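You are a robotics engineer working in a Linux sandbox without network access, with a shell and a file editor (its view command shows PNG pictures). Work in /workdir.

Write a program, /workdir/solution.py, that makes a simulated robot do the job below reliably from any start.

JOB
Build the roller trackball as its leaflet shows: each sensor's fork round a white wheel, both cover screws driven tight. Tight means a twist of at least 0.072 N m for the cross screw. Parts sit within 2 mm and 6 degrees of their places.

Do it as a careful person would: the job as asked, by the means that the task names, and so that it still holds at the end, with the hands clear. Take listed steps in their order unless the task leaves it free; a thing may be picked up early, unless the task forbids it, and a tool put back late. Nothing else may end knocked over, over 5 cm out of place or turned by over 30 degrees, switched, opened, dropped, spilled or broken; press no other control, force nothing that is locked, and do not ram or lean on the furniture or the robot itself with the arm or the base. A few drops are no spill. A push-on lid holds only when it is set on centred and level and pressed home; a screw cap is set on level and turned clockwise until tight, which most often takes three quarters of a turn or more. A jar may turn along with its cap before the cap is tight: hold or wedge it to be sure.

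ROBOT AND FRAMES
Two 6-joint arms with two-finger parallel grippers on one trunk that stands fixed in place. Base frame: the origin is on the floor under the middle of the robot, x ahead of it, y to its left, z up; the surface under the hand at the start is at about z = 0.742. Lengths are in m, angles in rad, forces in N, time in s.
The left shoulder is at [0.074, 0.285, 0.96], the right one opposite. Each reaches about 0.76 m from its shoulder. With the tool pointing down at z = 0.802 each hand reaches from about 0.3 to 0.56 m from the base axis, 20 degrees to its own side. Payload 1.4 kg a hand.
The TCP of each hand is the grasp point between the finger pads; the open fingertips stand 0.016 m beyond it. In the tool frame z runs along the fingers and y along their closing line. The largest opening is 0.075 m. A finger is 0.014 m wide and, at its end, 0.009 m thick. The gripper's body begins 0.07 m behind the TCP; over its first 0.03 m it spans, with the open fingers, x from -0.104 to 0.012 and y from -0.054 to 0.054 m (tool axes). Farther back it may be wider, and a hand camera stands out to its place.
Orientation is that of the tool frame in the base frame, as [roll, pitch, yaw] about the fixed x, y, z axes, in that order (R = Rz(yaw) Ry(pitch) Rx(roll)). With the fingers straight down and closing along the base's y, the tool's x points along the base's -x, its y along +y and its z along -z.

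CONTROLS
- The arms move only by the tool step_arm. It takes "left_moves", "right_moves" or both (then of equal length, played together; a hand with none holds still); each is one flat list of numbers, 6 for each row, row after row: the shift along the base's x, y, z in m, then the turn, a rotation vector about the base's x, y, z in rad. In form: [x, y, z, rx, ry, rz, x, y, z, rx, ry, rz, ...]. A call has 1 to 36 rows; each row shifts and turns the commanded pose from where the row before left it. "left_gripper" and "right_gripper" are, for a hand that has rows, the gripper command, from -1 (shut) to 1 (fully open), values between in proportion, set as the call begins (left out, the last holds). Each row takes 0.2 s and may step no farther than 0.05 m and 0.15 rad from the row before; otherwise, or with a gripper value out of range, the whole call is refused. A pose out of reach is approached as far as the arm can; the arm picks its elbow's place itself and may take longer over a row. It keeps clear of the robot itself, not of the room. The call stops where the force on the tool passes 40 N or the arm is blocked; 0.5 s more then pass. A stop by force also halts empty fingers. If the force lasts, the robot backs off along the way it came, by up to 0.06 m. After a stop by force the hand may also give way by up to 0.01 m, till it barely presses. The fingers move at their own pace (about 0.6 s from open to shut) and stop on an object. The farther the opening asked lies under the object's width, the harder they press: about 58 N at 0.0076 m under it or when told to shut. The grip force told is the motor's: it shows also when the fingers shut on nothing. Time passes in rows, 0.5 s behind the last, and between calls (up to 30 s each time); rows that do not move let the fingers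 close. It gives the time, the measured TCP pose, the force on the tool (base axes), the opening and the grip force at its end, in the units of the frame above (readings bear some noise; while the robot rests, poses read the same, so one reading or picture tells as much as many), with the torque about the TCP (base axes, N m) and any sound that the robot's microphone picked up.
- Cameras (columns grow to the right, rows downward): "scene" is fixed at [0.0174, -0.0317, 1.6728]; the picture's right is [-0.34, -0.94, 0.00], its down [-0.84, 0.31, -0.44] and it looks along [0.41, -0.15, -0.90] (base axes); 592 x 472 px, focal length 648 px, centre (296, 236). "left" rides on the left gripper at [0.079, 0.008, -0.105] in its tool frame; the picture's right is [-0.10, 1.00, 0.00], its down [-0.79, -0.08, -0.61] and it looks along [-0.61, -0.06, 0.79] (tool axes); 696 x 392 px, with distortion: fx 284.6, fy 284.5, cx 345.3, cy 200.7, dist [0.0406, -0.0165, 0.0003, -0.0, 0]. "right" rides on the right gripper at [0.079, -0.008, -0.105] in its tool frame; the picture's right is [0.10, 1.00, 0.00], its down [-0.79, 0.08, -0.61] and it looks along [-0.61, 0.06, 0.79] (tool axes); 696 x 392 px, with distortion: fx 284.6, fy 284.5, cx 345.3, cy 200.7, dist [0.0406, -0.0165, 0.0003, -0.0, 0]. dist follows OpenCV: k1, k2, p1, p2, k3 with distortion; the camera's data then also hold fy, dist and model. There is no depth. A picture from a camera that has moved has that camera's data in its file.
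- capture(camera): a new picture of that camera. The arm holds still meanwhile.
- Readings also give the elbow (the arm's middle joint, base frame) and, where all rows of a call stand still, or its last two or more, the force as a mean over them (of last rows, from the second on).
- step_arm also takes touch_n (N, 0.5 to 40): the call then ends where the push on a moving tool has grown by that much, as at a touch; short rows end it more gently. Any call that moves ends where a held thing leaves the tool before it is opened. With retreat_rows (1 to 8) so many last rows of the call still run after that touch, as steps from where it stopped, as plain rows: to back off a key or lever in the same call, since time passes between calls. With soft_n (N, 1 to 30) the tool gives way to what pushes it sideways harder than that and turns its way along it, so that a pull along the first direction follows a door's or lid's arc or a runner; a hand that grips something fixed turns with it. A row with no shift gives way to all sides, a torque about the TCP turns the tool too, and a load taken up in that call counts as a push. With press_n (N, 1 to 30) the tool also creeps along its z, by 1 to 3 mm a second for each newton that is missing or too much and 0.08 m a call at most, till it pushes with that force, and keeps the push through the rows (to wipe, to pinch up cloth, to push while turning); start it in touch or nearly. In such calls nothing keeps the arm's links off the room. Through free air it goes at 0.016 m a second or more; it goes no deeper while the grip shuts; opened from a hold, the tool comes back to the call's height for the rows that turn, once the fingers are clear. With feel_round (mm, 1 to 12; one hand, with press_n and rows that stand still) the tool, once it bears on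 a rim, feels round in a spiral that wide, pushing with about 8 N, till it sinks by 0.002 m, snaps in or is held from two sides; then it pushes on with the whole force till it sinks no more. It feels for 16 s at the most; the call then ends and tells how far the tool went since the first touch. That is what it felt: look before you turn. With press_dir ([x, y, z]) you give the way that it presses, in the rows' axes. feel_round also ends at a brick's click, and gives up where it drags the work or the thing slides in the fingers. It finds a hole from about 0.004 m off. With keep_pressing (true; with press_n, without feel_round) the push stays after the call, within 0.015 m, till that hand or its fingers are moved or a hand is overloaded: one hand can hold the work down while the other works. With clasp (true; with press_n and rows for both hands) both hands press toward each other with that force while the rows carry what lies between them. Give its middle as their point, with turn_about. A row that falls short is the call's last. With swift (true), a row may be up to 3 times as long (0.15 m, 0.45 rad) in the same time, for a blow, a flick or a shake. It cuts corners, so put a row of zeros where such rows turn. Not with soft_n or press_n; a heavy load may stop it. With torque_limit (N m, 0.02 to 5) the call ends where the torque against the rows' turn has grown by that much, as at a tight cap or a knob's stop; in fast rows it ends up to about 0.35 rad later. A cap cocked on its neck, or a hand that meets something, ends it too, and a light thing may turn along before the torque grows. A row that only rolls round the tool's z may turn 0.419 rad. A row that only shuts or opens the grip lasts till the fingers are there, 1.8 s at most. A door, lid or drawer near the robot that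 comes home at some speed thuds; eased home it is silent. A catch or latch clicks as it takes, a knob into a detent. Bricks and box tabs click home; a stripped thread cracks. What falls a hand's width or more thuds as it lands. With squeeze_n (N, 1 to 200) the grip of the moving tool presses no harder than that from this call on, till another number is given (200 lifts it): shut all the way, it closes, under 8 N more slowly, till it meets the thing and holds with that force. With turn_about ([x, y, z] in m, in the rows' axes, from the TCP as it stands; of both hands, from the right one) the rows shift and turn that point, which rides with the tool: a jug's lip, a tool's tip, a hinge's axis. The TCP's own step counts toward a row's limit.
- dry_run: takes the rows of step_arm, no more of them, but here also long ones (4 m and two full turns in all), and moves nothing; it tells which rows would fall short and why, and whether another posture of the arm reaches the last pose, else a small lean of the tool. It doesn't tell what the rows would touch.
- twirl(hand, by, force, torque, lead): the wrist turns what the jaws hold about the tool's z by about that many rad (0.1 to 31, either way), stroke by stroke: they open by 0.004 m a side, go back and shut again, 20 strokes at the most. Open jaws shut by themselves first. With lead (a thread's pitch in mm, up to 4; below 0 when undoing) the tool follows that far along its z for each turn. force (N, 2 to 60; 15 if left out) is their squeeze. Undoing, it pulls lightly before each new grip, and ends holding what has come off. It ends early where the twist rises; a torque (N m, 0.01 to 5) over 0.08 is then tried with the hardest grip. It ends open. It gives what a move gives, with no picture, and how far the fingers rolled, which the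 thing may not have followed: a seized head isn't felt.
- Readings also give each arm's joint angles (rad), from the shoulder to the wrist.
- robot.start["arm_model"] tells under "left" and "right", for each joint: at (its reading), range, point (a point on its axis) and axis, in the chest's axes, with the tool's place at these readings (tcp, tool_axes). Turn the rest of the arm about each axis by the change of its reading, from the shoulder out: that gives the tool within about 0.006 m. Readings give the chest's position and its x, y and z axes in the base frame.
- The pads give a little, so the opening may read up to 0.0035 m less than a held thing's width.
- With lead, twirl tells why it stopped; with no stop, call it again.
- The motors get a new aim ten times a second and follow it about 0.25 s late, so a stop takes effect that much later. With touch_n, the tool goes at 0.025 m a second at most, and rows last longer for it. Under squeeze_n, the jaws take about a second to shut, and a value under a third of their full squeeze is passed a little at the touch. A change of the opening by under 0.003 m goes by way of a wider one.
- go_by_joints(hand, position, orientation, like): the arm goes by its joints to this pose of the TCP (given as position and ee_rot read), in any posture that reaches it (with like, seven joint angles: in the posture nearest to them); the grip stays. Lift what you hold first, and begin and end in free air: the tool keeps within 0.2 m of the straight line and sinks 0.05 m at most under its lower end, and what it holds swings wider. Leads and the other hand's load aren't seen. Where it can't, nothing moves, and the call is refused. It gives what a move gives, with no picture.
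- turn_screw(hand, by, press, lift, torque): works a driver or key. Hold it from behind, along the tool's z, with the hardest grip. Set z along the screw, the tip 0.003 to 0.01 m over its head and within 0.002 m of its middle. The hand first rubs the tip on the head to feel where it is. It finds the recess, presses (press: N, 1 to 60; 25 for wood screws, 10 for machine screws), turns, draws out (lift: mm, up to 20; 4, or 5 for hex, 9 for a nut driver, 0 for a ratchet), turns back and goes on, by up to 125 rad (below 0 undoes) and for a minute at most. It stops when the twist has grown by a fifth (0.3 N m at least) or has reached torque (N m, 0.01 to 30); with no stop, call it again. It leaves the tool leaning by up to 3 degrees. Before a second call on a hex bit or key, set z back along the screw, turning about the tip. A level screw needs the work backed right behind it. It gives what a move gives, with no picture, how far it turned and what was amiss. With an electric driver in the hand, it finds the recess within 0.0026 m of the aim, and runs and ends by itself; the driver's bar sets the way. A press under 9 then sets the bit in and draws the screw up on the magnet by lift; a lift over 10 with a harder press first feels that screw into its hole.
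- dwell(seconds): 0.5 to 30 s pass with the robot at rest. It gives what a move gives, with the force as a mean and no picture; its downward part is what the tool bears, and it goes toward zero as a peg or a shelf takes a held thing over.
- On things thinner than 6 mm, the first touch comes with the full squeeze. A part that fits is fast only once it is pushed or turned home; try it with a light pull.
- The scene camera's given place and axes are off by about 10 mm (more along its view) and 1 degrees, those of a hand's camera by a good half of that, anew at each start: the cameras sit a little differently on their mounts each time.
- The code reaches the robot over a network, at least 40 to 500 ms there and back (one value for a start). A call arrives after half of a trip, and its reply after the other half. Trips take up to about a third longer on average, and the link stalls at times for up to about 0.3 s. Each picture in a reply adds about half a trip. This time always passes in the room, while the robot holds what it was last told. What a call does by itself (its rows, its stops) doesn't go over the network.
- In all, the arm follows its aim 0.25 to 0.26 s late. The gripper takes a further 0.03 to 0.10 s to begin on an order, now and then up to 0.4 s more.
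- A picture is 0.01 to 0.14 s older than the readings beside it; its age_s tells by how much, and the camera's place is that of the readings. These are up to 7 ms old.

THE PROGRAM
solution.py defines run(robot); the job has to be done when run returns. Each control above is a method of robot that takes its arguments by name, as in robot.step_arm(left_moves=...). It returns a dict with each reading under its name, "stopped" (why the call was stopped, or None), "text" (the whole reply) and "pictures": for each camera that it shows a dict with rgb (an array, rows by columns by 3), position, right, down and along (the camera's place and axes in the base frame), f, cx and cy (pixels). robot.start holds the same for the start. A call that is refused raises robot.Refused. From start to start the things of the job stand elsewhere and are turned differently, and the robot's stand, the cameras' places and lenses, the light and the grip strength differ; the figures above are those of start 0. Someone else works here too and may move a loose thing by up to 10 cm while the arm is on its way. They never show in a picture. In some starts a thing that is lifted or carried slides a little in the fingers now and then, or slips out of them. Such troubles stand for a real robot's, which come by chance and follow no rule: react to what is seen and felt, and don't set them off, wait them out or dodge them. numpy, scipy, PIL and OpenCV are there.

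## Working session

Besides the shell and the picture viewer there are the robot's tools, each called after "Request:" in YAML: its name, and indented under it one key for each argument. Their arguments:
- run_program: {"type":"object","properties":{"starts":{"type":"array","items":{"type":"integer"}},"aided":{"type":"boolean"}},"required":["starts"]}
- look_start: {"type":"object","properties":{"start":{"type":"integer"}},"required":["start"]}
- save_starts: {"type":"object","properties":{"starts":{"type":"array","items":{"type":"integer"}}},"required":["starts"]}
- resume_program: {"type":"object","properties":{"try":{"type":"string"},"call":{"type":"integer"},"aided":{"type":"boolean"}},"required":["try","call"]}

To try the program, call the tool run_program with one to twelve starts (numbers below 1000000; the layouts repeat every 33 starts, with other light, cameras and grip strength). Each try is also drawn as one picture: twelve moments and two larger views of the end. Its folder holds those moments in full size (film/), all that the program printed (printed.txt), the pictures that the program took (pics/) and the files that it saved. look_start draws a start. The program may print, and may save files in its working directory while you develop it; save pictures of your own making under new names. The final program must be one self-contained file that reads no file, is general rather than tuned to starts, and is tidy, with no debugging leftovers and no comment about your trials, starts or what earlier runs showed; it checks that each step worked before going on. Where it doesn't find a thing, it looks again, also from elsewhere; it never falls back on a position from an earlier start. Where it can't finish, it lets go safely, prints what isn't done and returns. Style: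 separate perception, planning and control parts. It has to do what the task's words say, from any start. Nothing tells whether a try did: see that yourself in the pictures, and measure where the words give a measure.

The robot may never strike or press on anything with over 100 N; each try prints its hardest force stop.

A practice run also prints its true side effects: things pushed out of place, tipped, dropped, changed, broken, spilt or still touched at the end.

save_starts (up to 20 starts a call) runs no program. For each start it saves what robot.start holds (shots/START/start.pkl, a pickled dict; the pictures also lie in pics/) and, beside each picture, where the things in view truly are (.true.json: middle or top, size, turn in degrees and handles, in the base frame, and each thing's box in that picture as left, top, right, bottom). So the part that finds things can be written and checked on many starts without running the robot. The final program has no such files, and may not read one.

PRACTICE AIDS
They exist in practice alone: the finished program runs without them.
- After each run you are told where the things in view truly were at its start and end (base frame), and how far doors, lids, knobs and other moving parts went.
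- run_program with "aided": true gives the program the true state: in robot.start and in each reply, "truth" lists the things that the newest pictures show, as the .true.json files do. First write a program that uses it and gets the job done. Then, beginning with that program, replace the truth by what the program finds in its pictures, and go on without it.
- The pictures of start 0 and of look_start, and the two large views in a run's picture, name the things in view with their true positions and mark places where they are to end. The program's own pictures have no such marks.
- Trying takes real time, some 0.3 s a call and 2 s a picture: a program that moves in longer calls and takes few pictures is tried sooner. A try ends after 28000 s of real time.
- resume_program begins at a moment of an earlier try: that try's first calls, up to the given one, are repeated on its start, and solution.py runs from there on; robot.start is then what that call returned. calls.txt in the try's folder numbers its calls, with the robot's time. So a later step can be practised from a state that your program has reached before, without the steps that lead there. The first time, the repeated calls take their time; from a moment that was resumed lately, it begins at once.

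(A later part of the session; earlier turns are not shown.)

Request:
run_program:
  starts: [165,167,168,169,170,172,173,175,177,166,171,184]
  aided: true

```text
start 165: the program ran to its end; ended at 742 s after 404 calls; force stops 0; side effects: none; picture: runs/047_start165/film.png
truly, at the start (base frame, m): trackball housing middle [0.252, -0.121, 0.762], turned -170.0 degrees; encoder roller middle [0.455, 0.003, 0.76], turned -85.0 degrees; encoder roller middle [0.46, -0.048, 0.76], turned -85.0 degrees; brass idler roller middle [0.459, -0.099, 0.76], turned -85.0 degrees; optical fork sensor middle [0.405, -0.294, 0.756], turned -95.0 degrees; optical fork sensor middle [0.455, -0.341, 0.756], turned 134.0 degrees; red ball middle [0.501, -0.164, 0.775], turned 95.0 degrees; trackball cover middle [0.275, -0.279, 0.757], turned -102.0 degrees; cross screw middle [0.435, -0.148, 0.758], turned 95.0 degrees; cross screw middle [0.439, -0.19, 0.758], turned 95.0 degrees; white trackball middle [0.348, -0.402, 0.76], turned 75.0 degrees; yellow parts tray middle [0.348, -0.402, 0.75], turned 75.0 degrees; blue plug middle [0.298, 0.131, 0.748], turned -90.0 degrees; yellow plug middle [0.343, 0.131, 0.748], turned -90.0 degrees; red plug middle [0.253, 0.131, 0.748], turned -90.0 degrees; green plug middle [0.208, 0.131, 0.748], turned -90.0 degrees
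truly, at the end (base frame, m): trackball housing middle [0.346, -0.133, 0.762], turned 25.0 degrees; encoder roller middle [0.455, 0.003, 0.76], turned -85.0 degrees; encoder roller middle [0.416, -0.072, 0.754], turned -23.0 degrees; brass idler roller middle [0.459, -0.099, 0.76], turned -85.0 degrees; optical fork sensor middle [0.405, -0.294, 0.756], turned -95.0 degrees; optical fork sensor middle [0.455, -0.341, 0.756], turned 134.0 degrees; red ball middle [0.501, -0.164, 0.775], turned 95.0 degrees; trackball cover middle [0.275, -0.279, 0.757], turned -102.0 degrees; cross screw middle [0.435, -0.148, 0.758], turned 95.0 degrees; cross screw middle [0.439, -0.19, 0.758], turned 95.0 degrees; white trackball middle [0.348, -0.402, 0.76], turned 75.0 degrees; yellow parts tray middle [0.348, -0.402, 0.75], turned 75.0 degrees; yellow plug middle [0.343, 0.131, 0.748], turned -90.0 degrees; roller rest middle [0.47, -0.088, 0.751], turned -85.0 degrees; blue screwdriver middle [0.285, -0.005, 0.757], turned -8.0 degrees; wiring chart middle [0.669, 0.325, 0.875], turned -90.0 degrees
#75 fit the encoder rollers: PRACTICE DROP of encoder roller 2 at [392. -80. 792.]
#108 fit the encoder rollers: cannot find the encoder roller 2
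#147 fit the encoder rollers: cannot find the encoder roller 2
#181 fit the encoder rollers: cannot find the encoder roller 2
#215 fit the encoder rollers: cannot find the encoder roller 2
#252 fit the encoder rollers: cannot find the encoder roller 2
FAILED in 2 fit the encoder rollers RuntimeError('gave up') call 404

start 167: the program ran to its end; ended at 1927 s after 989 calls; force stops 0; side effects: none; picture: runs/047_start167/film.png
truly, at the start (base frame, m): trackball housing middle [0.385, -0.073, 0.762], turned -168.0 degrees; encoder roller middle [0.565, -0.012, 0.76], turned -93.0 degrees; encoder roller middle [0.563, -0.063, 0.76], turned -93.0 degrees; brass idler roller middle [0.554, -0.113, 0.76], turned -93.0 degrees; optical fork sensor middle [0.544, -0.339, 0.756], turned -63.0 degrees; optical fork sensor middle [0.423, -0.369, 0.756], turned -156.0 degrees; red ball middle [0.587, -0.183, 0.775], turned 87.0 degrees; trackball cover middle [0.37, -0.238, 0.757], turned 172.0 degrees; cross screw middle [0.524, -0.158, 0.758], turned 87.0 degrees; cross screw middle [0.522, -0.2, 0.758], turned 87.0 degrees; white trackball middle [0.314, -0.364, 0.76], turned 73.0 degrees; yellow parts tray middle [0.314, -0.364, 0.75], turned 73.0 degrees; green plug middle [0.308, 0.181, 0.748], turned -90.0 degrees; red plug middle [0.353, 0.181, 0.748], turned -90.0 degrees; blue plug middle [0.398, 0.181, 0.748], turned -90.0 degrees; roller rest middle [0.567, -0.104, 0.751], turned -93.0 degrees
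truly, at the end (base frame, m): trackball housing middle [0.342, -0.099, 0.762], turned -63.0 degrees; red ball middle [0.342, -0.099, 0.78], turned 11.0 degrees; trackball cover middle [0.342, -0.099, 0.779], turned 117.0 degrees; cross screw middle [0.324, -0.154, 0.78], turned -46.0 degrees; cross screw middle [0.36, -0.044, 0.78], turned 176.0 degrees; white trackball middle [0.314, -0.364, 0.76], turned 73.0 degrees; yellow parts tray middle [0.314, -0.364, 0.75], turned 73.0 degrees; green plug middle [0.308, 0.181, 0.748], turned -90.0 degrees; red plug middle [0.353, 0.181, 0.748], turned -90.0 degrees; blue plug middle [0.398, 0.181, 0.748], turned -90.0 degrees; yellow plug middle [0.443, 0.181, 0.748], turned -90.0 degrees; blue screwdriver middle [0.406, 0.072, 0.757], turned 11.0 degrees
#74 fit the encoder rollers: PRACTICE DROP of encoder roller 2 at [407. -72. 791.]
#365 put the cover on: the housing is not where it was expected
#415 put the cover on: the cover is not where it was expected
reached the end: 989 calls, 192 pictures, t 1926, real 4514

start 168: the program ran to its end; ended at 1130 s after 511 calls; force stops 0; side effects: none; picture: runs/047_start168/film.png
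truly, at the start (base frame, m): trackball housing middle [0.227, -0.023, 0.762], turned 165.0 degrees; encoder roller middle [0.418, 0.128, 0.76], turned -88.0 degrees; encoder roller middle [0.42, 0.077, 0.76], turned -88.0 degrees; brass idler roller middle [0.416, 0.026, 0.76], turned -88.0 degrees; optical fork sensor middle [0.431, -0.201, 0.756], turned 50.0 degrees; optical fork sensor middle [0.331, -0.058, 0.756], turned 172.0 degrees; red ball middle [0.455, -0.041, 0.775], turned 92.0 degrees; trackball cover middle [0.261, -0.181, 0.757], turned -106.0 degrees; cross screw middle [0.39, -0.021, 0.758], turned 92.0 degrees; cross screw middle [0.392, -0.063, 0.758], turned 92.0 degrees; white trackball middle [0.333, -0.315, 0.76], turned 58.0 degrees; yellow parts tray middle [0.333, -0.315, 0.75], turned 58.0 degrees; blue screwdriver middle [0.247, 0.123, 0.757], turned 9.0 degrees; blue plug middle [0.248, 0.231, 0.748], turned -90.0 degrees; yellow plug middle [0.293, 0.231, 0.748], turned -90.0 degrees; red plug middle [0.203, 0.231, 0.748], turned -90.0 degrees
truly, at the end (base frame, m): trackball housing middle [0.28, -0.012, 0.762], turned -165.0 degrees; encoder roller middle [0.282, -0.037, 0.76], turned 105.0 degrees; encoder roller middle [0.302, 0.0, 0.76], turned 17.0 degrees; brass idler roller middle [0.315, 0.023, 0.766], turned 19.0 degrees; optical fork sensor middle [0.431, -0.201, 0.756], turned 50.0 degrees; optical fork sensor middle [0.304, -0.102, 0.756], turned -168.0 degrees; red ball middle [0.455, -0.041, 0.775], turned 92.0 degrees; trackball cover middle [0.261, -0.181, 0.757], turned -106.0 degrees; cross screw middle [0.39, -0.021, 0.758], turned 92.0 degrees; cross screw middle [0.392, -0.063, 0.758], turned 92.0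 degrees; white trackball middle [0.333, -0.315, 0.76], turned 58.0 degrees; yellow parts tray middle [0.333, -0.315, 0.75], turned 58.0 degrees; blue plug middle [0.248, 0.231, 0.748], turned -90.0 degrees; red plug middle [0.203, 0.231, 0.748], turned -90.0 degrees; yellow plug middle [0.293, 0.231, 0.748], turned -90.0 degrees; blue screwdriver middle [0.247, 0.123, 0.757], turned 9.0 degrees
#45 place the housing: the sensor 2 is not where it was expected
#188 fit the idler roller: PRACTICE DROP of idler roller at [329.  10. 790.]
#234 fit the idler roller: cannot find the idler roller
#283 fit the idler roller: cannot find the idler roller
#339 fit the idler roller: cannot find the idler roller
#385 fit the idler roller: cannot find the idler roller
FAILED in 3 fit the idler roller RuntimeError('gave up') call 511

start 169: the program ran to its end; ended at 2033 s after 1106 calls; force stops 0; side effects: tb driver is still touched; picture: runs/047_start169/film.png
truly, at the start (base frame, m): trackball housing middle [0.375, -0.088, 0.762], turned 4.0 degrees; encoder roller middle [0.512, 0.114, 0.76], turned -86.0 degrees; encoder roller middle [0.515, 0.063, 0.76], turned -86.0 degrees; brass idler roller middle [0.513, 0.012, 0.76], turned -86.0 degrees; optical fork sensor middle [0.269, -0.303, 0.756], turned 30.0 degrees; optical fork sensor middle [0.515, -0.226, 0.756], turned 1.0 degrees; red ball middle [0.554, -0.054, 0.775], turned 94.0 degrees; trackball cover middle [0.381, -0.235, 0.757], turned -91.0 degrees; cross screw middle [0.488, -0.036, 0.758], turned 94.0 degrees; cross screw middle [0.491, -0.078, 0.758], turned 94.0 degrees; white trackball middle [0.311, -0.368, 0.76], turned 123.0 degrees; yellow parts tray middle [0.311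, -0.368, 0.75], turned 123.0 degrees; blue screwdriver middle [0.332, 0.034, 0.757], turned 12.0 degrees; red plug middle [0.303, 0.181, 0.748], turned -90.0 degrees; green plug middle [0.258, 0.181, 0.748], turned -90.0 degrees; blue plug middle [0.348, 0.181, 0.748], turned -90.0 degrees
truly, at the end (base frame, m): trackball housing middle [0.375, -0.087, 0.762], turned 4.0 degrees; red ball middle [0.375, -0.087, 0.779], turned 73.0 degrees; trackball cover middle [0.375, -0.087, 0.779], turned 4.0 degrees; cross screw middle [0.331, -0.049, 0.78], turned -180.0 degrees; cross screw middle [0.419, -0.125, 0.784], turned -52.0 degrees; blue screwdriver middle [0.416, -0.124, 0.896], turned 114.0 degrees; roller rest middle [0.524, 0.023, 0.751], turned -86.0 degrees; white trackball middle [0.311, -0.368, 0.76], turned 123.0 degrees; trackball leaflet middle [0.726, -0.109, 0.875], turned -88.0 degrees; yellow parts tray middle [0.311, -0.368, 0.75], turned 123.0 degrees; green plug middle [0.258, 0.181, 0.748], turned -90.0 degrees; red plug middle [0.303, 0.181, 0.748], turned -90.0 degrees; blue plug middle [0.348, 0.181, 0.748], turned -90.0 degrees; yellow plug middle [0.393, 0.181, 0.748], turned -90.0 degrees
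#149 fit the sensors: PRACTICE DROP of sensor 1 at [ 504. -187.  779.]
#321 put the screws in: right hand out of reach, approached as far as the arm can: row 7 (row 7: the arm would meet the other arm; shor
#762 drive the screws tight: the screw 1 does not come tight
FAILED in 8 drive the screws tight RuntimeError('dev time limit') call 1106

start 170: the program ran to its end; ended at 1488 s after 656 calls; force stops 0; side effects: tb driver is still touched; picture: runs/047_start170/film.png
truly, at the start (base frame, m): trackball housing middle [0.321, -0.067, 0.762], turned 17.0 degrees; encoder roller middle [0.526, 0.083, 0.76], turned -89.0 degrees; encoder roller middle [0.527, 0.032, 0.76], turned -89.0 degrees; brass idler roller middle [0.523, -0.019, 0.76], turned -89.0 degrees; optical fork sensor middle [0.454, -0.176, 0.756], turned 133.0 degrees; optical fork sensor middle [0.48, -0.218, 0.756], turned -64.0 degrees; red ball middle [0.56, -0.086, 0.775], turned 91.0 degrees; trackball cover middle [0.326, -0.235, 0.757], turned -95.0 degrees; cross screw middle [0.496, -0.066, 0.758], turned 91.0 degrees; cross screw middle [0.497, -0.108, 0.758], turned 91.0 degrees; blue screwdriver middle [0.33, 0.074, 0.757], turned -22.0 degrees; red plug middle [0.303, 0.181, 0.748], turned -90.0 degrees; blue plug middle [0.348, 0.181, 0.748], turned -90.0 degrees; green plug middle [0.258, 0.181, 0.748], turned -90.0 degrees; yellow plug middle [0.393, 0.181, 0.748], turned -90.0 degrees; white trackball middle [0.306, -0.369, 0.76], turned 119.0 degrees
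truly, at the end (base frame, m): trackball housing middle [0.32, -0.066, 0.762], turned 17.0 degrees; red ball middle [0.32, -0.066, 0.78], turned 82.0 degrees; trackball cover middle [0.32, -0.066, 0.779], turned 17.0 degrees; cross screw middle [0.372, -0.094, 0.785], turned -164.0 degrees; cross screw middle [0.269, -0.039, 0.785], turned -134.0 degrees; blue screwdriver middle [0.396, 0.066, 0.904], turned 60.0 degrees; yellow plug middle [0.393, 0.181, 0.748], turned -90.0 degrees; blue plug middle [0.348, 0.181, 0.748], turned -90.0 degrees; white trackball middle [0.306, -0.369, 0.76], turned 119.0 degrees; red plug middle [0.303, 0.181, 0.748], turned -90.0 degrees; roller rest middle [0.534, -0.009, 0.751], turned -89.0 degrees; yellow parts tray middle [0.306, -0.369, 0.75], turned 119.0 degrees; green plug middle [0.258, 0.181, 0.748], turned -90.0 degrees; trackball leaflet middle [0.737, -0.081, 0.875], turned -84.0 degrees
#151 fit the sensors: PRACTICE DROP of sensor 2 at [394. -65. 811.]
#163 fit the sensors: the sensor 1 is not where it was expected
#251 fit the sensors: there is no room or reach to move the sensor 2
#307 fit the sensors: there is no room or reach to move the sensor 2
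#547 drive the screws tight: the right hand does not see the screwdriver where it is offered
#558 drive the screws tight: the right hand does not see the screwdriver where it is offered
FAILED in 8 drive the screws tight RuntimeError('gave up') call 656

start 172: the program ran to its end; ended at 1603 s after 756 calls; force stops 0; side effects: none; picture: runs/047_start172/film.png
truly, at the start (base frame, m): trackball housing middle [0.297, -0.007, 0.762], turned -177.0 degrees; encoder roller middle [0.507, 0.133, 0.76], turned -81.0 degrees; encoder roller middle [0.515, 0.083, 0.76], turned -81.0 degrees; brass idler roller middle [0.517, 0.031, 0.76], turned -81.0 degrees; optical fork sensor middle [0.518, -0.137, 0.756], turned -39.0 degrees; optical fork sensor middle [0.337, -0.252, 0.756], turned -87.0 degrees; red ball middle [0.564, -0.03, 0.775], turned 99.0 degrees; trackball cover middle [0.361, -0.157, 0.757], turned -167.0 degrees; cross screw middle [0.497, -0.019, 0.758], turned 99.0 degrees; blue screwdriver middle [0.329, 0.098, 0.757], turned 5.0 degrees; red plug middle [0.303, 0.231, 0.748], turned -90.0 degrees; blue plug middle [0.348, 0.231, 0.748], turned -90.0 degrees; green plug middle [0.258, 0.231, 0.748], turned -90.0 degrees; yellow plug middle [0.393, 0.231, 0.748], turned -90.0 degrees; white trackball middle [0.453, -0.329, 0.76], turned 122.0 degrees; yellow parts tray middle [0.453, -0.329, 0.75], turned 122.0 degrees
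truly, at the end (base frame, m): trackball housing middle [0.301, -0.039, 0.762], turned -162.0 degrees; red ball middle [0.301, -0.039, 0.78], turned 141.0 degrees; trackball cover middle [0.301, -0.039, 0.779], turned -162.0 degrees; cross screw middle [0.42, -0.09, 0.745], turned -46.0 degrees; cross screw middle [0.352, -0.065, 0.785], turned -88.0 degrees; green plug middle [0.258, 0.231, 0.748], turned -90.0 degrees; white trackball middle [0.453, -0.329, 0.76], turned 122.0 degrees; red plug middle [0.303, 0.231, 0.748], turned -90.0 degrees; yellow parts tray middle [0.453, -0.329, 0.75], turned 122.0 degrees; blue plug middle [0.348, 0.231, 0.748], turned -90.0 degrees; yellow plug middle [0.393, 0.231, 0.748], turned -90.0 degrees; blue screwdriver middle [0.329, 0.098, 0.757], turned 5.0 degrees
#182 fit the sensors: PRACTICE DROP of sensor 1 at [358.  -7. 784.]
#298 fit the sensors: there is no room or reach to move the sensor 1
#345 fit the sensors: there is no room or reach to move the sensor 1
#403 fit the sensors: there is no room or reach to move the sensor 1
#465 fit the sensors: there is no room or reach to move the sensor 1
#583 set the ball in: the ball is not where it was expected
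FAILED in 7 put the screws in RuntimeError('gave up') call 756

start 173: the program ran to its end; ended at 1505 s after 684 calls; force stops 0; side effects: none; picture: runs/047_start173/film.png
truly, at the start (base frame, m): trackball housing middle [0.375, -0.112, 0.762], turned 80.0 degrees; encoder roller middle [0.511, 0.003, 0.76], turned -85.0 degrees; encoder roller middle [0.516, -0.048, 0.76], turned -85.0 degrees; brass idler roller middle [0.515, -0.099, 0.76], turned -85.0 degrees; optical fork sensor middle [0.425, -0.228, 0.756], turned 44.0 degrees; optical fork sensor middle [0.473, -0.259, 0.756], turned 13.0 degrees; red ball middle [0.557, -0.164, 0.775], turned 95.0 degrees; trackball cover middle [0.296, -0.277, 0.757], turned 10.0 degrees; cross screw middle [0.491, -0.148, 0.758], turned 95.0 degrees; cross screw middle [0.495, -0.19, 0.758], turned 95.0 degrees; blue screwdriver middle [0.328, 0.018, 0.757], turned 5.0 degrees; green plug middle [0.258, 0.131, 0.748], turned -90.0 degrees; red plug middle [0.303, 0.131, 0.748], turned -90.0 degrees; blue plug middle [0.348, 0.131, 0.748], turned -90.0 degrees; yellow plug middle [0.393, 0.131, 0.748], turned -90.0 degrees; white trackball middle [0.454, -0.394, 0.76], turned 83.0 degrees
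truly, at the end (base frame, m): trackball housing middle [0.345, -0.101, 0.762], turned 21.0 degrees; encoder roller middle [0.325, -0.115, 0.76], turned -158.0 degrees; encoder roller middle [0.342, -0.076, 0.76], turned -71.0 degrees; brass idler roller middle [0.366, -0.11, 0.76], turned -24.0 degrees; optical fork sensor middle [0.322, -0.138, 0.766], turned 112.0 degrees; optical fork sensor middle [0.356, -0.056, 0.762], turned 20.0 degrees; red ball middle [0.557, -0.164, 0.775], turned 95.0 degrees; trackball cover middle [0.296, -0.277, 0.757], turned 10.0 degrees; cross screw middle [0.491, -0.148, 0.758], turned 95.0 degrees; cross screw middle [0.495, -0.19, 0.758], turned 95.0 degrees; white trackball middle [0.454, -0.394, 0.76], turned 83.0 degrees; yellow parts tray middle [0.454, -0.394, 0.75], turned 83.0 degrees; green plug middle [0.258, 0.131, 0.748], turned -90.0 degrees; red plug middle [0.303, 0.131, 0.748], turned -90.0 degrees; blue plug middle [0.348, 0.131, 0.748], turned -90.0 degrees; yellow plug middle [0.393, 0.131, 0.748], turned -90.0 degrees
#233 fit the sensors: the sensor 2 is not where it was expected
#287 fit the sensors: cannot find the sensor 2
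#329 fit the sensors: cannot find the sensor 2
#385 fit the sensors: cannot find the sensor 2
#439 fit the sensors: cannot find the sensor 2
#485 fit the sensors: cannot find the sensor 2
FAILED in 4 fit the sensors RuntimeError('gave up') call 684

start 175: the program ran to its end; ended at 1262 s after 561 calls; force stops 0; side effects: none; picture: runs/047_start175/film.png
truly, at the start (base frame, m): trackball housing middle [0.298, -0.096, 0.762], turned 95.0 degrees; encoder roller middle [0.482, -0.014, 0.76], turned -96.0 degrees; encoder roller middle [0.477, -0.065, 0.76], turned -96.0 degrees; brass idler roller middle [0.466, -0.115, 0.76], turned -96.0 degrees; optical fork sensor middle [0.45, -0.265, 0.756], turned 101.0 degrees; optical fork sensor middle [0.425, -0.338, 0.756], turned -49.0 degrees; red ball middle [0.495, -0.187, 0.775], turned 84.0 degrees; trackball cover middle [0.288, -0.243, 0.757], turned -92.0 degrees; cross screw middle [0.434, -0.159, 0.758], turned 84.0 degrees; cross screw middle [0.43, -0.201, 0.758], turned 84.0 degrees; blue screwdriver middle [0.284, 0.043, 0.757], turned -8.0 degrees; white trackball middle [0.287, -0.387, 0.76], turned 77.0 degrees; red plug middle [0.253, 0.181, 0.748], turned -90.0 degrees; blue plug middle [0.298, 0.181, 0.748], turned -90.0 degrees; yellow parts tray middle [0.287, -0.387, 0.75], turned 77.0 degrees; green plug middle [0.208, 0.181, 0.748], turned -90.0 degrees
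truly, at the end (base frame, m): trackball housing middle [0.337, -0.103, 0.762], turned 20.0 degrees; encoder roller middle [0.316, -0.117, 0.76], turned -160.0 degrees; encoder roller middle [0.334, -0.078, 0.76], turned -70.0 degrees; brass idler roller middle [0.359, -0.113, 0.76], turned -25.0 degrees; optical fork sensor middle [0.31, -0.141, 0.762], turned 111.0 degrees; optical fork sensor middle [0.349, -0.057, 0.762], turned 21.0 degrees; red ball middle [0.337, -0.103, 0.779], turned 95.0 degrees; trackball cover middle [0.319, -0.135, 0.784], turned -134.0 degrees; cross screw middle [0.434, -0.158, 0.758], turned 84.0 degrees; cross screw middle [0.429, -0.2, 0.758], turned 84.0 degrees; white trackball middle [0.287, -0.387, 0.76], turned 77.0 degrees; yellow parts tray middle [0.287, -0.387, 0.75], turned 77.0 degrees; red plug middle [0.253, 0.181, 0.748], turned -90.0 degrees; green plug middle [0.208, 0.181, 0.748], turned -90.0 degrees; blue plug middle [0.298, 0.181, 0.748], turned -90.0 degrees; yellow plug middle [0.343, 0.181, 0.748], turned -90.0 degrees
#255 put the cover on: PRACTICE DROP of cover at [ 335. -154.  840.]
#287 put the cover on: cannot find the cover
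#321 put the cover on: cannot find the cover
#355 put the cover on: cannot find the cover
#389 put the cover on: cannot find the cover
#423 put the cover on: cannot find the cover
FAILED in 6 put the cover on RuntimeError('gave up') call 561

start 177: the program ran to its end; ended at 911 s after 389 calls; force stops 0; side effects: none; picture: runs/047_start177/film.png
truly, at the start (base frame, m): trackball housing middle [0.265, -0.109, 0.762], turned -91.0 degrees; encoder roller middle [0.404, -0.046, 0.76], turned -90.0 degrees; encoder roller middle [0.404, -0.097, 0.76], turned -90.0 degrees; brass idler roller middle [0.398, -0.148, 0.76], turned -90.0 degrees; optical fork sensor middle [0.3, -0.289, 0.756], turned -68.0 degrees; optical fork sensor middle [0.312, -0.348, 0.756], turned -19.0 degrees; red ball middle [0.434, -0.216, 0.775], turned 90.0 degrees; trackball cover middle [0.206, -0.267, 0.757], turned 78.0 degrees; cross screw middle [0.37, -0.194, 0.758], turned 90.0 degrees; cross screw middle [0.37, -0.236, 0.758], turned 90.0 degrees; white trackball middle [0.314, -0.417, 0.76], turned 123.0 degrees; blue screwdriver middle [0.287, 0.033, 0.757], turned 9.0 degrees; yellow parts tray middle [0.314, -0.417, 0.75], turned 123.0 degrees; blue plug middle [0.248, 0.131, 0.748], turned -90.0 degrees; yellow plug middle [0.293, 0.131, 0.748], turned -90.0 degrees; red plug middle [0.203, 0.131, 0.748], turned -90.0 degrees
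truly, at the end (base frame, m): trackball housing middle [0.268, -0.108, 0.762], turned -136.0 degrees; red ball middle [0.268, -0.108, 0.78], turned 168.0 degrees; trackball cover middle [0.268, -0.108, 0.779], turned 45.0 degrees; cross screw middle [0.323, -0.155, 0.752], turned 91.0 degrees; cross screw middle [0.326, -0.108, 0.785], turned 103.0 degrees; white trackball middle [0.314, -0.417, 0.76], turned 123.0 degrees; yellow parts tray middle [0.314, -0.417, 0.75], turned 123.0 degrees; roller rest middle [0.41, -0.137, 0.751], turned -90.0 degrees; blue plug middle [0.248, 0.131, 0.748], turned -90.0 degrees; yellow plug middle [0.293, 0.131, 0.748], turned -90.0 degrees; red plug middle [0.203, 0.131, 0.748], turned -90.0 degrees; wiring chart middle [0.619, 0.325, 0.875], turned -90.0 degrees; trackball leaflet middle [0.616, -0.183, 0.875], turned -95.0 degrees; blue screwdriver middle [0.287, 0.033, 0.757], turned 9.0 degrees
#219 fit the sensors: the encoder roller 2 is not where it was expected
#344 put the screws in: PRACTICE DROP of screw 1 at [ 328. -156.  845.]
#387 put the screws in: no place to regrip the screw 1
#387 put the screws in: no place to regrip the screw 1
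#389 put the screws in: no place to regrip the screw 1
#389 put the screws in: no place to regrip the screw 1
FAILED in 7 put the screws in RuntimeError('gave up') call 389

start 166: the program ran to its end; ended at 558 s after 237 calls; force stops 0; side effects: none; picture: runs/047_start166/film.png
truly, at the start (base frame, m): trackball housing middle [0.244, -0.144, 0.762], turned -12.0 degrees; encoder roller middle [0.41, 0.021, 0.76], turned -88.0 degrees; encoder roller middle [0.411, -0.03, 0.76], turned -88.0 degrees; brass idler roller middle [0.407, -0.081, 0.76], turned -88.0 degrees; optical fork sensor middle [0.296, -0.361, 0.756], turned 156.0 degrees; optical fork sensor middle [0.345, -0.303, 0.756], turned -42.0 degrees; red ball middle [0.445, -0.149, 0.775], turned 92.0 degrees; trackball cover middle [0.203, -0.291, 0.757], turned 180.0 degrees; cross screw middle [0.38, -0.128, 0.758], turned 92.0 degrees; cross screw middle [0.381, -0.17, 0.758], turned 92.0 degrees; yellow plug middle [0.293, 0.131, 0.748], turned -90.0 degrees; blue plug middle [0.248, 0.131, 0.748], turned -90.0 degrees; wiring chart middle [0.619, 0.325, 0.875], turned -90.0 degrees; red plug middle [0.203, 0.131, 0.748], turned -90.0 degrees; trackball leaflet middle [0.613, -0.223, 0.875], turned -96.0 degrees; roller rest middle [0.418, -0.071, 0.751], turned -88.0 degrees
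truly, at the end (base frame, m): trackball housing middle [0.26, -0.147, 0.762], turned -123.0 degrees; encoder roller middle [0.276, -0.166, 0.76], turned 146.0 degrees; encoder roller middle [0.268, -0.124, 0.76], turned 57.0 degrees; brass idler roller middle [0.236, -0.152, 0.76], turned -168.0 degrees; optical fork sensor middle [0.276, -0.191, 0.762], turned -123.0 degrees; optical fork sensor middle [0.258, -0.101, 0.762], turned -34.0 degrees; red ball middle [0.445, -0.148, 0.775], turned 91.0 degrees; trackball cover middle [0.203, -0.291, 0.757], turned 180.0 degrees; cross screw middle [0.38, -0.128, 0.758], turned 92.0 degrees; cross screw middle [0.381, -0.17, 0.758], turned 92.0 degrees; white trackball middle [0.156, -0.426, 0.76], turned 79.0 degrees; yellow parts tray middle [0.156, -0.426, 0.75], turned 79.0 degrees; yellow plug middle [0.293, 0.131, 0.748], turned -90.0 degrees; roller rest middle [0.418, -0.071, 0.751], turned -88.0 degrees; trackball leaflet middle [0.613, -0.223, 0.875], turned -96.0 degrees; blue screwdriver middle [0.244, -0.008, 0.757], turned -19.0 degrees
#58 place the housing: the housing is not where it was expected
#227 fit the sensors: the encoder roller 2 is not where it was expected
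#235 fit the sensors: there is no room or reach to move the encoder roller 2
#235 fit the sensors: there is no room or reach to move the encoder roller 2
#237 fit the sensors: there is no room or reach to move the encoder roller 2
#237 fit the sensors: there is no room or reach to move the encoder roller 2
FAILED in 4 fit the sensors RuntimeError('gave up') call 237

start 171: the program ran to its end; ended at 1041 s after 496 calls; force stops 0; side effects: none; picture: runs/047_start171/film.png
truly, at the start (base frame, m): trackball housing middle [0.336, -0.006, 0.762], turned -96.0 degrees; encoder roller middle [0.522, 0.118, 0.76], turned -97.0 degrees; encoder roller middle [0.516, 0.067, 0.76], turned -97.0 degrees; brass idler roller middle [0.505, 0.017, 0.76], turned -96.0 degrees; optical fork sensor middle [0.597, -0.134, 0.756], turned 19.0 degrees; optical fork sensor middle [0.479, -0.245, 0.756], turned 92.0 degrees; red ball middle [0.533, -0.055, 0.775], turned 84.0 degrees; trackball cover middle [0.321, -0.186, 0.757], turned -177.0 degrees; cross screw middle [0.472, -0.026, 0.758], turned 84.0 degrees; cross screw middle [0.467, -0.067, 0.758], turned 84.0 degrees; blue screwdriver middle [0.331, 0.139, 0.757], turned 16.0 degrees; red plug middle [0.303, 0.231, 0.748], turned -90.0 degrees; blue plug middle [0.348, 0.231, 0.748], turned -90.0 degrees; yellow plug middle [0.393, 0.231, 0.748], turned -90.0 degrees; white trackball middle [0.33, -0.322, 0.76], turned 107.0 degrees; yellow parts tray middle [0.33, -0.322, 0.75], turned 107.0 degrees
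truly, at the end (base frame, m): trackball housing middle [0.362, -0.051, 0.762], turned -6.0 degrees; red ball middle [0.362, -0.051, 0.78], turned 95.0 degrees; trackball cover middle [0.362, -0.051, 0.779], turned 174.0 degrees; cross screw middle [0.326, -0.006, 0.785], turned -172.0 degrees; cross screw middle [0.445, -0.121, 0.745], turned 34.0 degrees; white trackball middle [0.33, -0.322, 0.76], turned 107.0 degrees; yellow parts tray middle [0.33, -0.322, 0.75], turned 107.0 degrees; green plug middle [0.258, 0.231, 0.748], turned -90.0 degrees; blue plug middle [0.348, 0.231, 0.748], turned -90.0 degrees; yellow plug middle [0.393, 0.231, 0.748], turned -90.0 degrees; blue screwdriver middle [0.331, 0.139, 0.757], turned 16.0 degrees
#325 set the ball in: the ball did not sit in the hand as expected
#412 put the screws in: PRACTICE DROP of screw 2 at [ 396. -101.  833.]
#492 put the screws in: there is no room or reach to move the screw 2
#492 put the screws in: there is no room or reach to move the screw 2
#496 put the screws in: there is no room or reach to move the screw 2
#496 put the screws in: there is no room or reach to move the screw 2
FAILED in 7 put the screws in RuntimeError('gave up') call 496

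start 184: the program ran to its end; ended at 1710 s after 779 calls; force stops 0; side effects: none; picture: runs/047_start184/film.png
truly, at the start (base frame, m): trackball housing middle [0.313, -0.024, 0.762], turned -1.0 degrees; encoder roller middle [0.508, 0.106, 0.76], turned -91.0 degrees; encoder roller middle [0.507, 0.055, 0.76], turned -91.0 degrees; brass idler roller middle [0.5, 0.005, 0.76], turned -91.0 degrees; optical fork sensor middle [0.594, -0.12, 0.756], turned 7.0 degrees; optical fork sensor middle [0.607, -0.238, 0.756], turned 89.0 degrees; red ball middle [0.534, -0.065, 0.775], turned 89.0 degrees; trackball cover middle [0.453, -0.231, 0.757], turned -135.0 degrees; cross screw middle [0.471, -0.041, 0.758], turned 89.0 degrees; cross screw middle [0.47, -0.083, 0.758], turned 89.0 degrees; blue screwdriver middle [0.336, 0.129, 0.757], turned -21.0 degrees; red plug middle [0.303, 0.231, 0.748], turned -90.0 degrees; blue plug middle [0.348, 0.231, 0.748], turned -90.0 degrees; green plug middle [0.258, 0.231, 0.748], turned -90.0 degrees; yellow plug middle [0.393, 0.231, 0.748], turned -90.0 degrees; white trackball middle [0.292, -0.293, 0.76], turned 70.0 degrees
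truly, at the end (base frame, m): trackball housing middle [0.361, -0.119, 0.762], turned 28.0 degrees; red ball middle [0.361, -0.119, 0.779], turned 82.0 degrees; trackball cover middle [0.361, -0.118, 0.78], turned -152.0 degrees; cross screw middle [0.417, -0.135, 0.785], turned -2.0 degrees; cross screw middle [0.306, -0.102, 0.785], turned 149.0 degrees; white trackball middle [0.292, -0.293, 0.76], turned 70.0 degrees; yellow parts tray middle [0.292, -0.293, 0.75], turned 70.0 degrees; blue screwdriver middle [0.406, -0.118, 0.8], turned 62.0 degrees; yellow plug middle [0.393, 0.231, 0.748], turned -90.0 degrees
#478 drive the screws tight: PRACTICE DROP of screwdriver at [434. -75. 886.]
#512 drive the screws tight: the screwdriver is not where it was expected
#547 drive the screws tight: the screwdriver is not where it was expected
#584 drive the screws tight: the screwdriver is not where it was expected
#621 drive the screws tight: the screwdriver is not where it was expected
#653 drive the screws tight: cannot find the screwdriver
FAILED in 8 drive the screws tight RuntimeError('gave up') call 779
```

```bash
cd /workdir && wc -l src/*.py && ls runs | tail -15
```

```text
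   216 src/a_geometry.py
   136 src/b_shapes.py
    86 src/c_chain.py
   181 src/d_match.py
   273 src/e_world.py
   196 src/f_search.py
   226 src/g_survey.py
   407 src/h_plan.py
   225 src/i_arm.py
   442 src/j_handle.py
   259 src/k_job.py
  2647 total
046_start162
046_start163
046_start164
047_start165
047_start166
047_start167
047_start168
047_start169
047_start170
047_start171
047_start172
047_start173
047_start175
047_start177
047_start184
```

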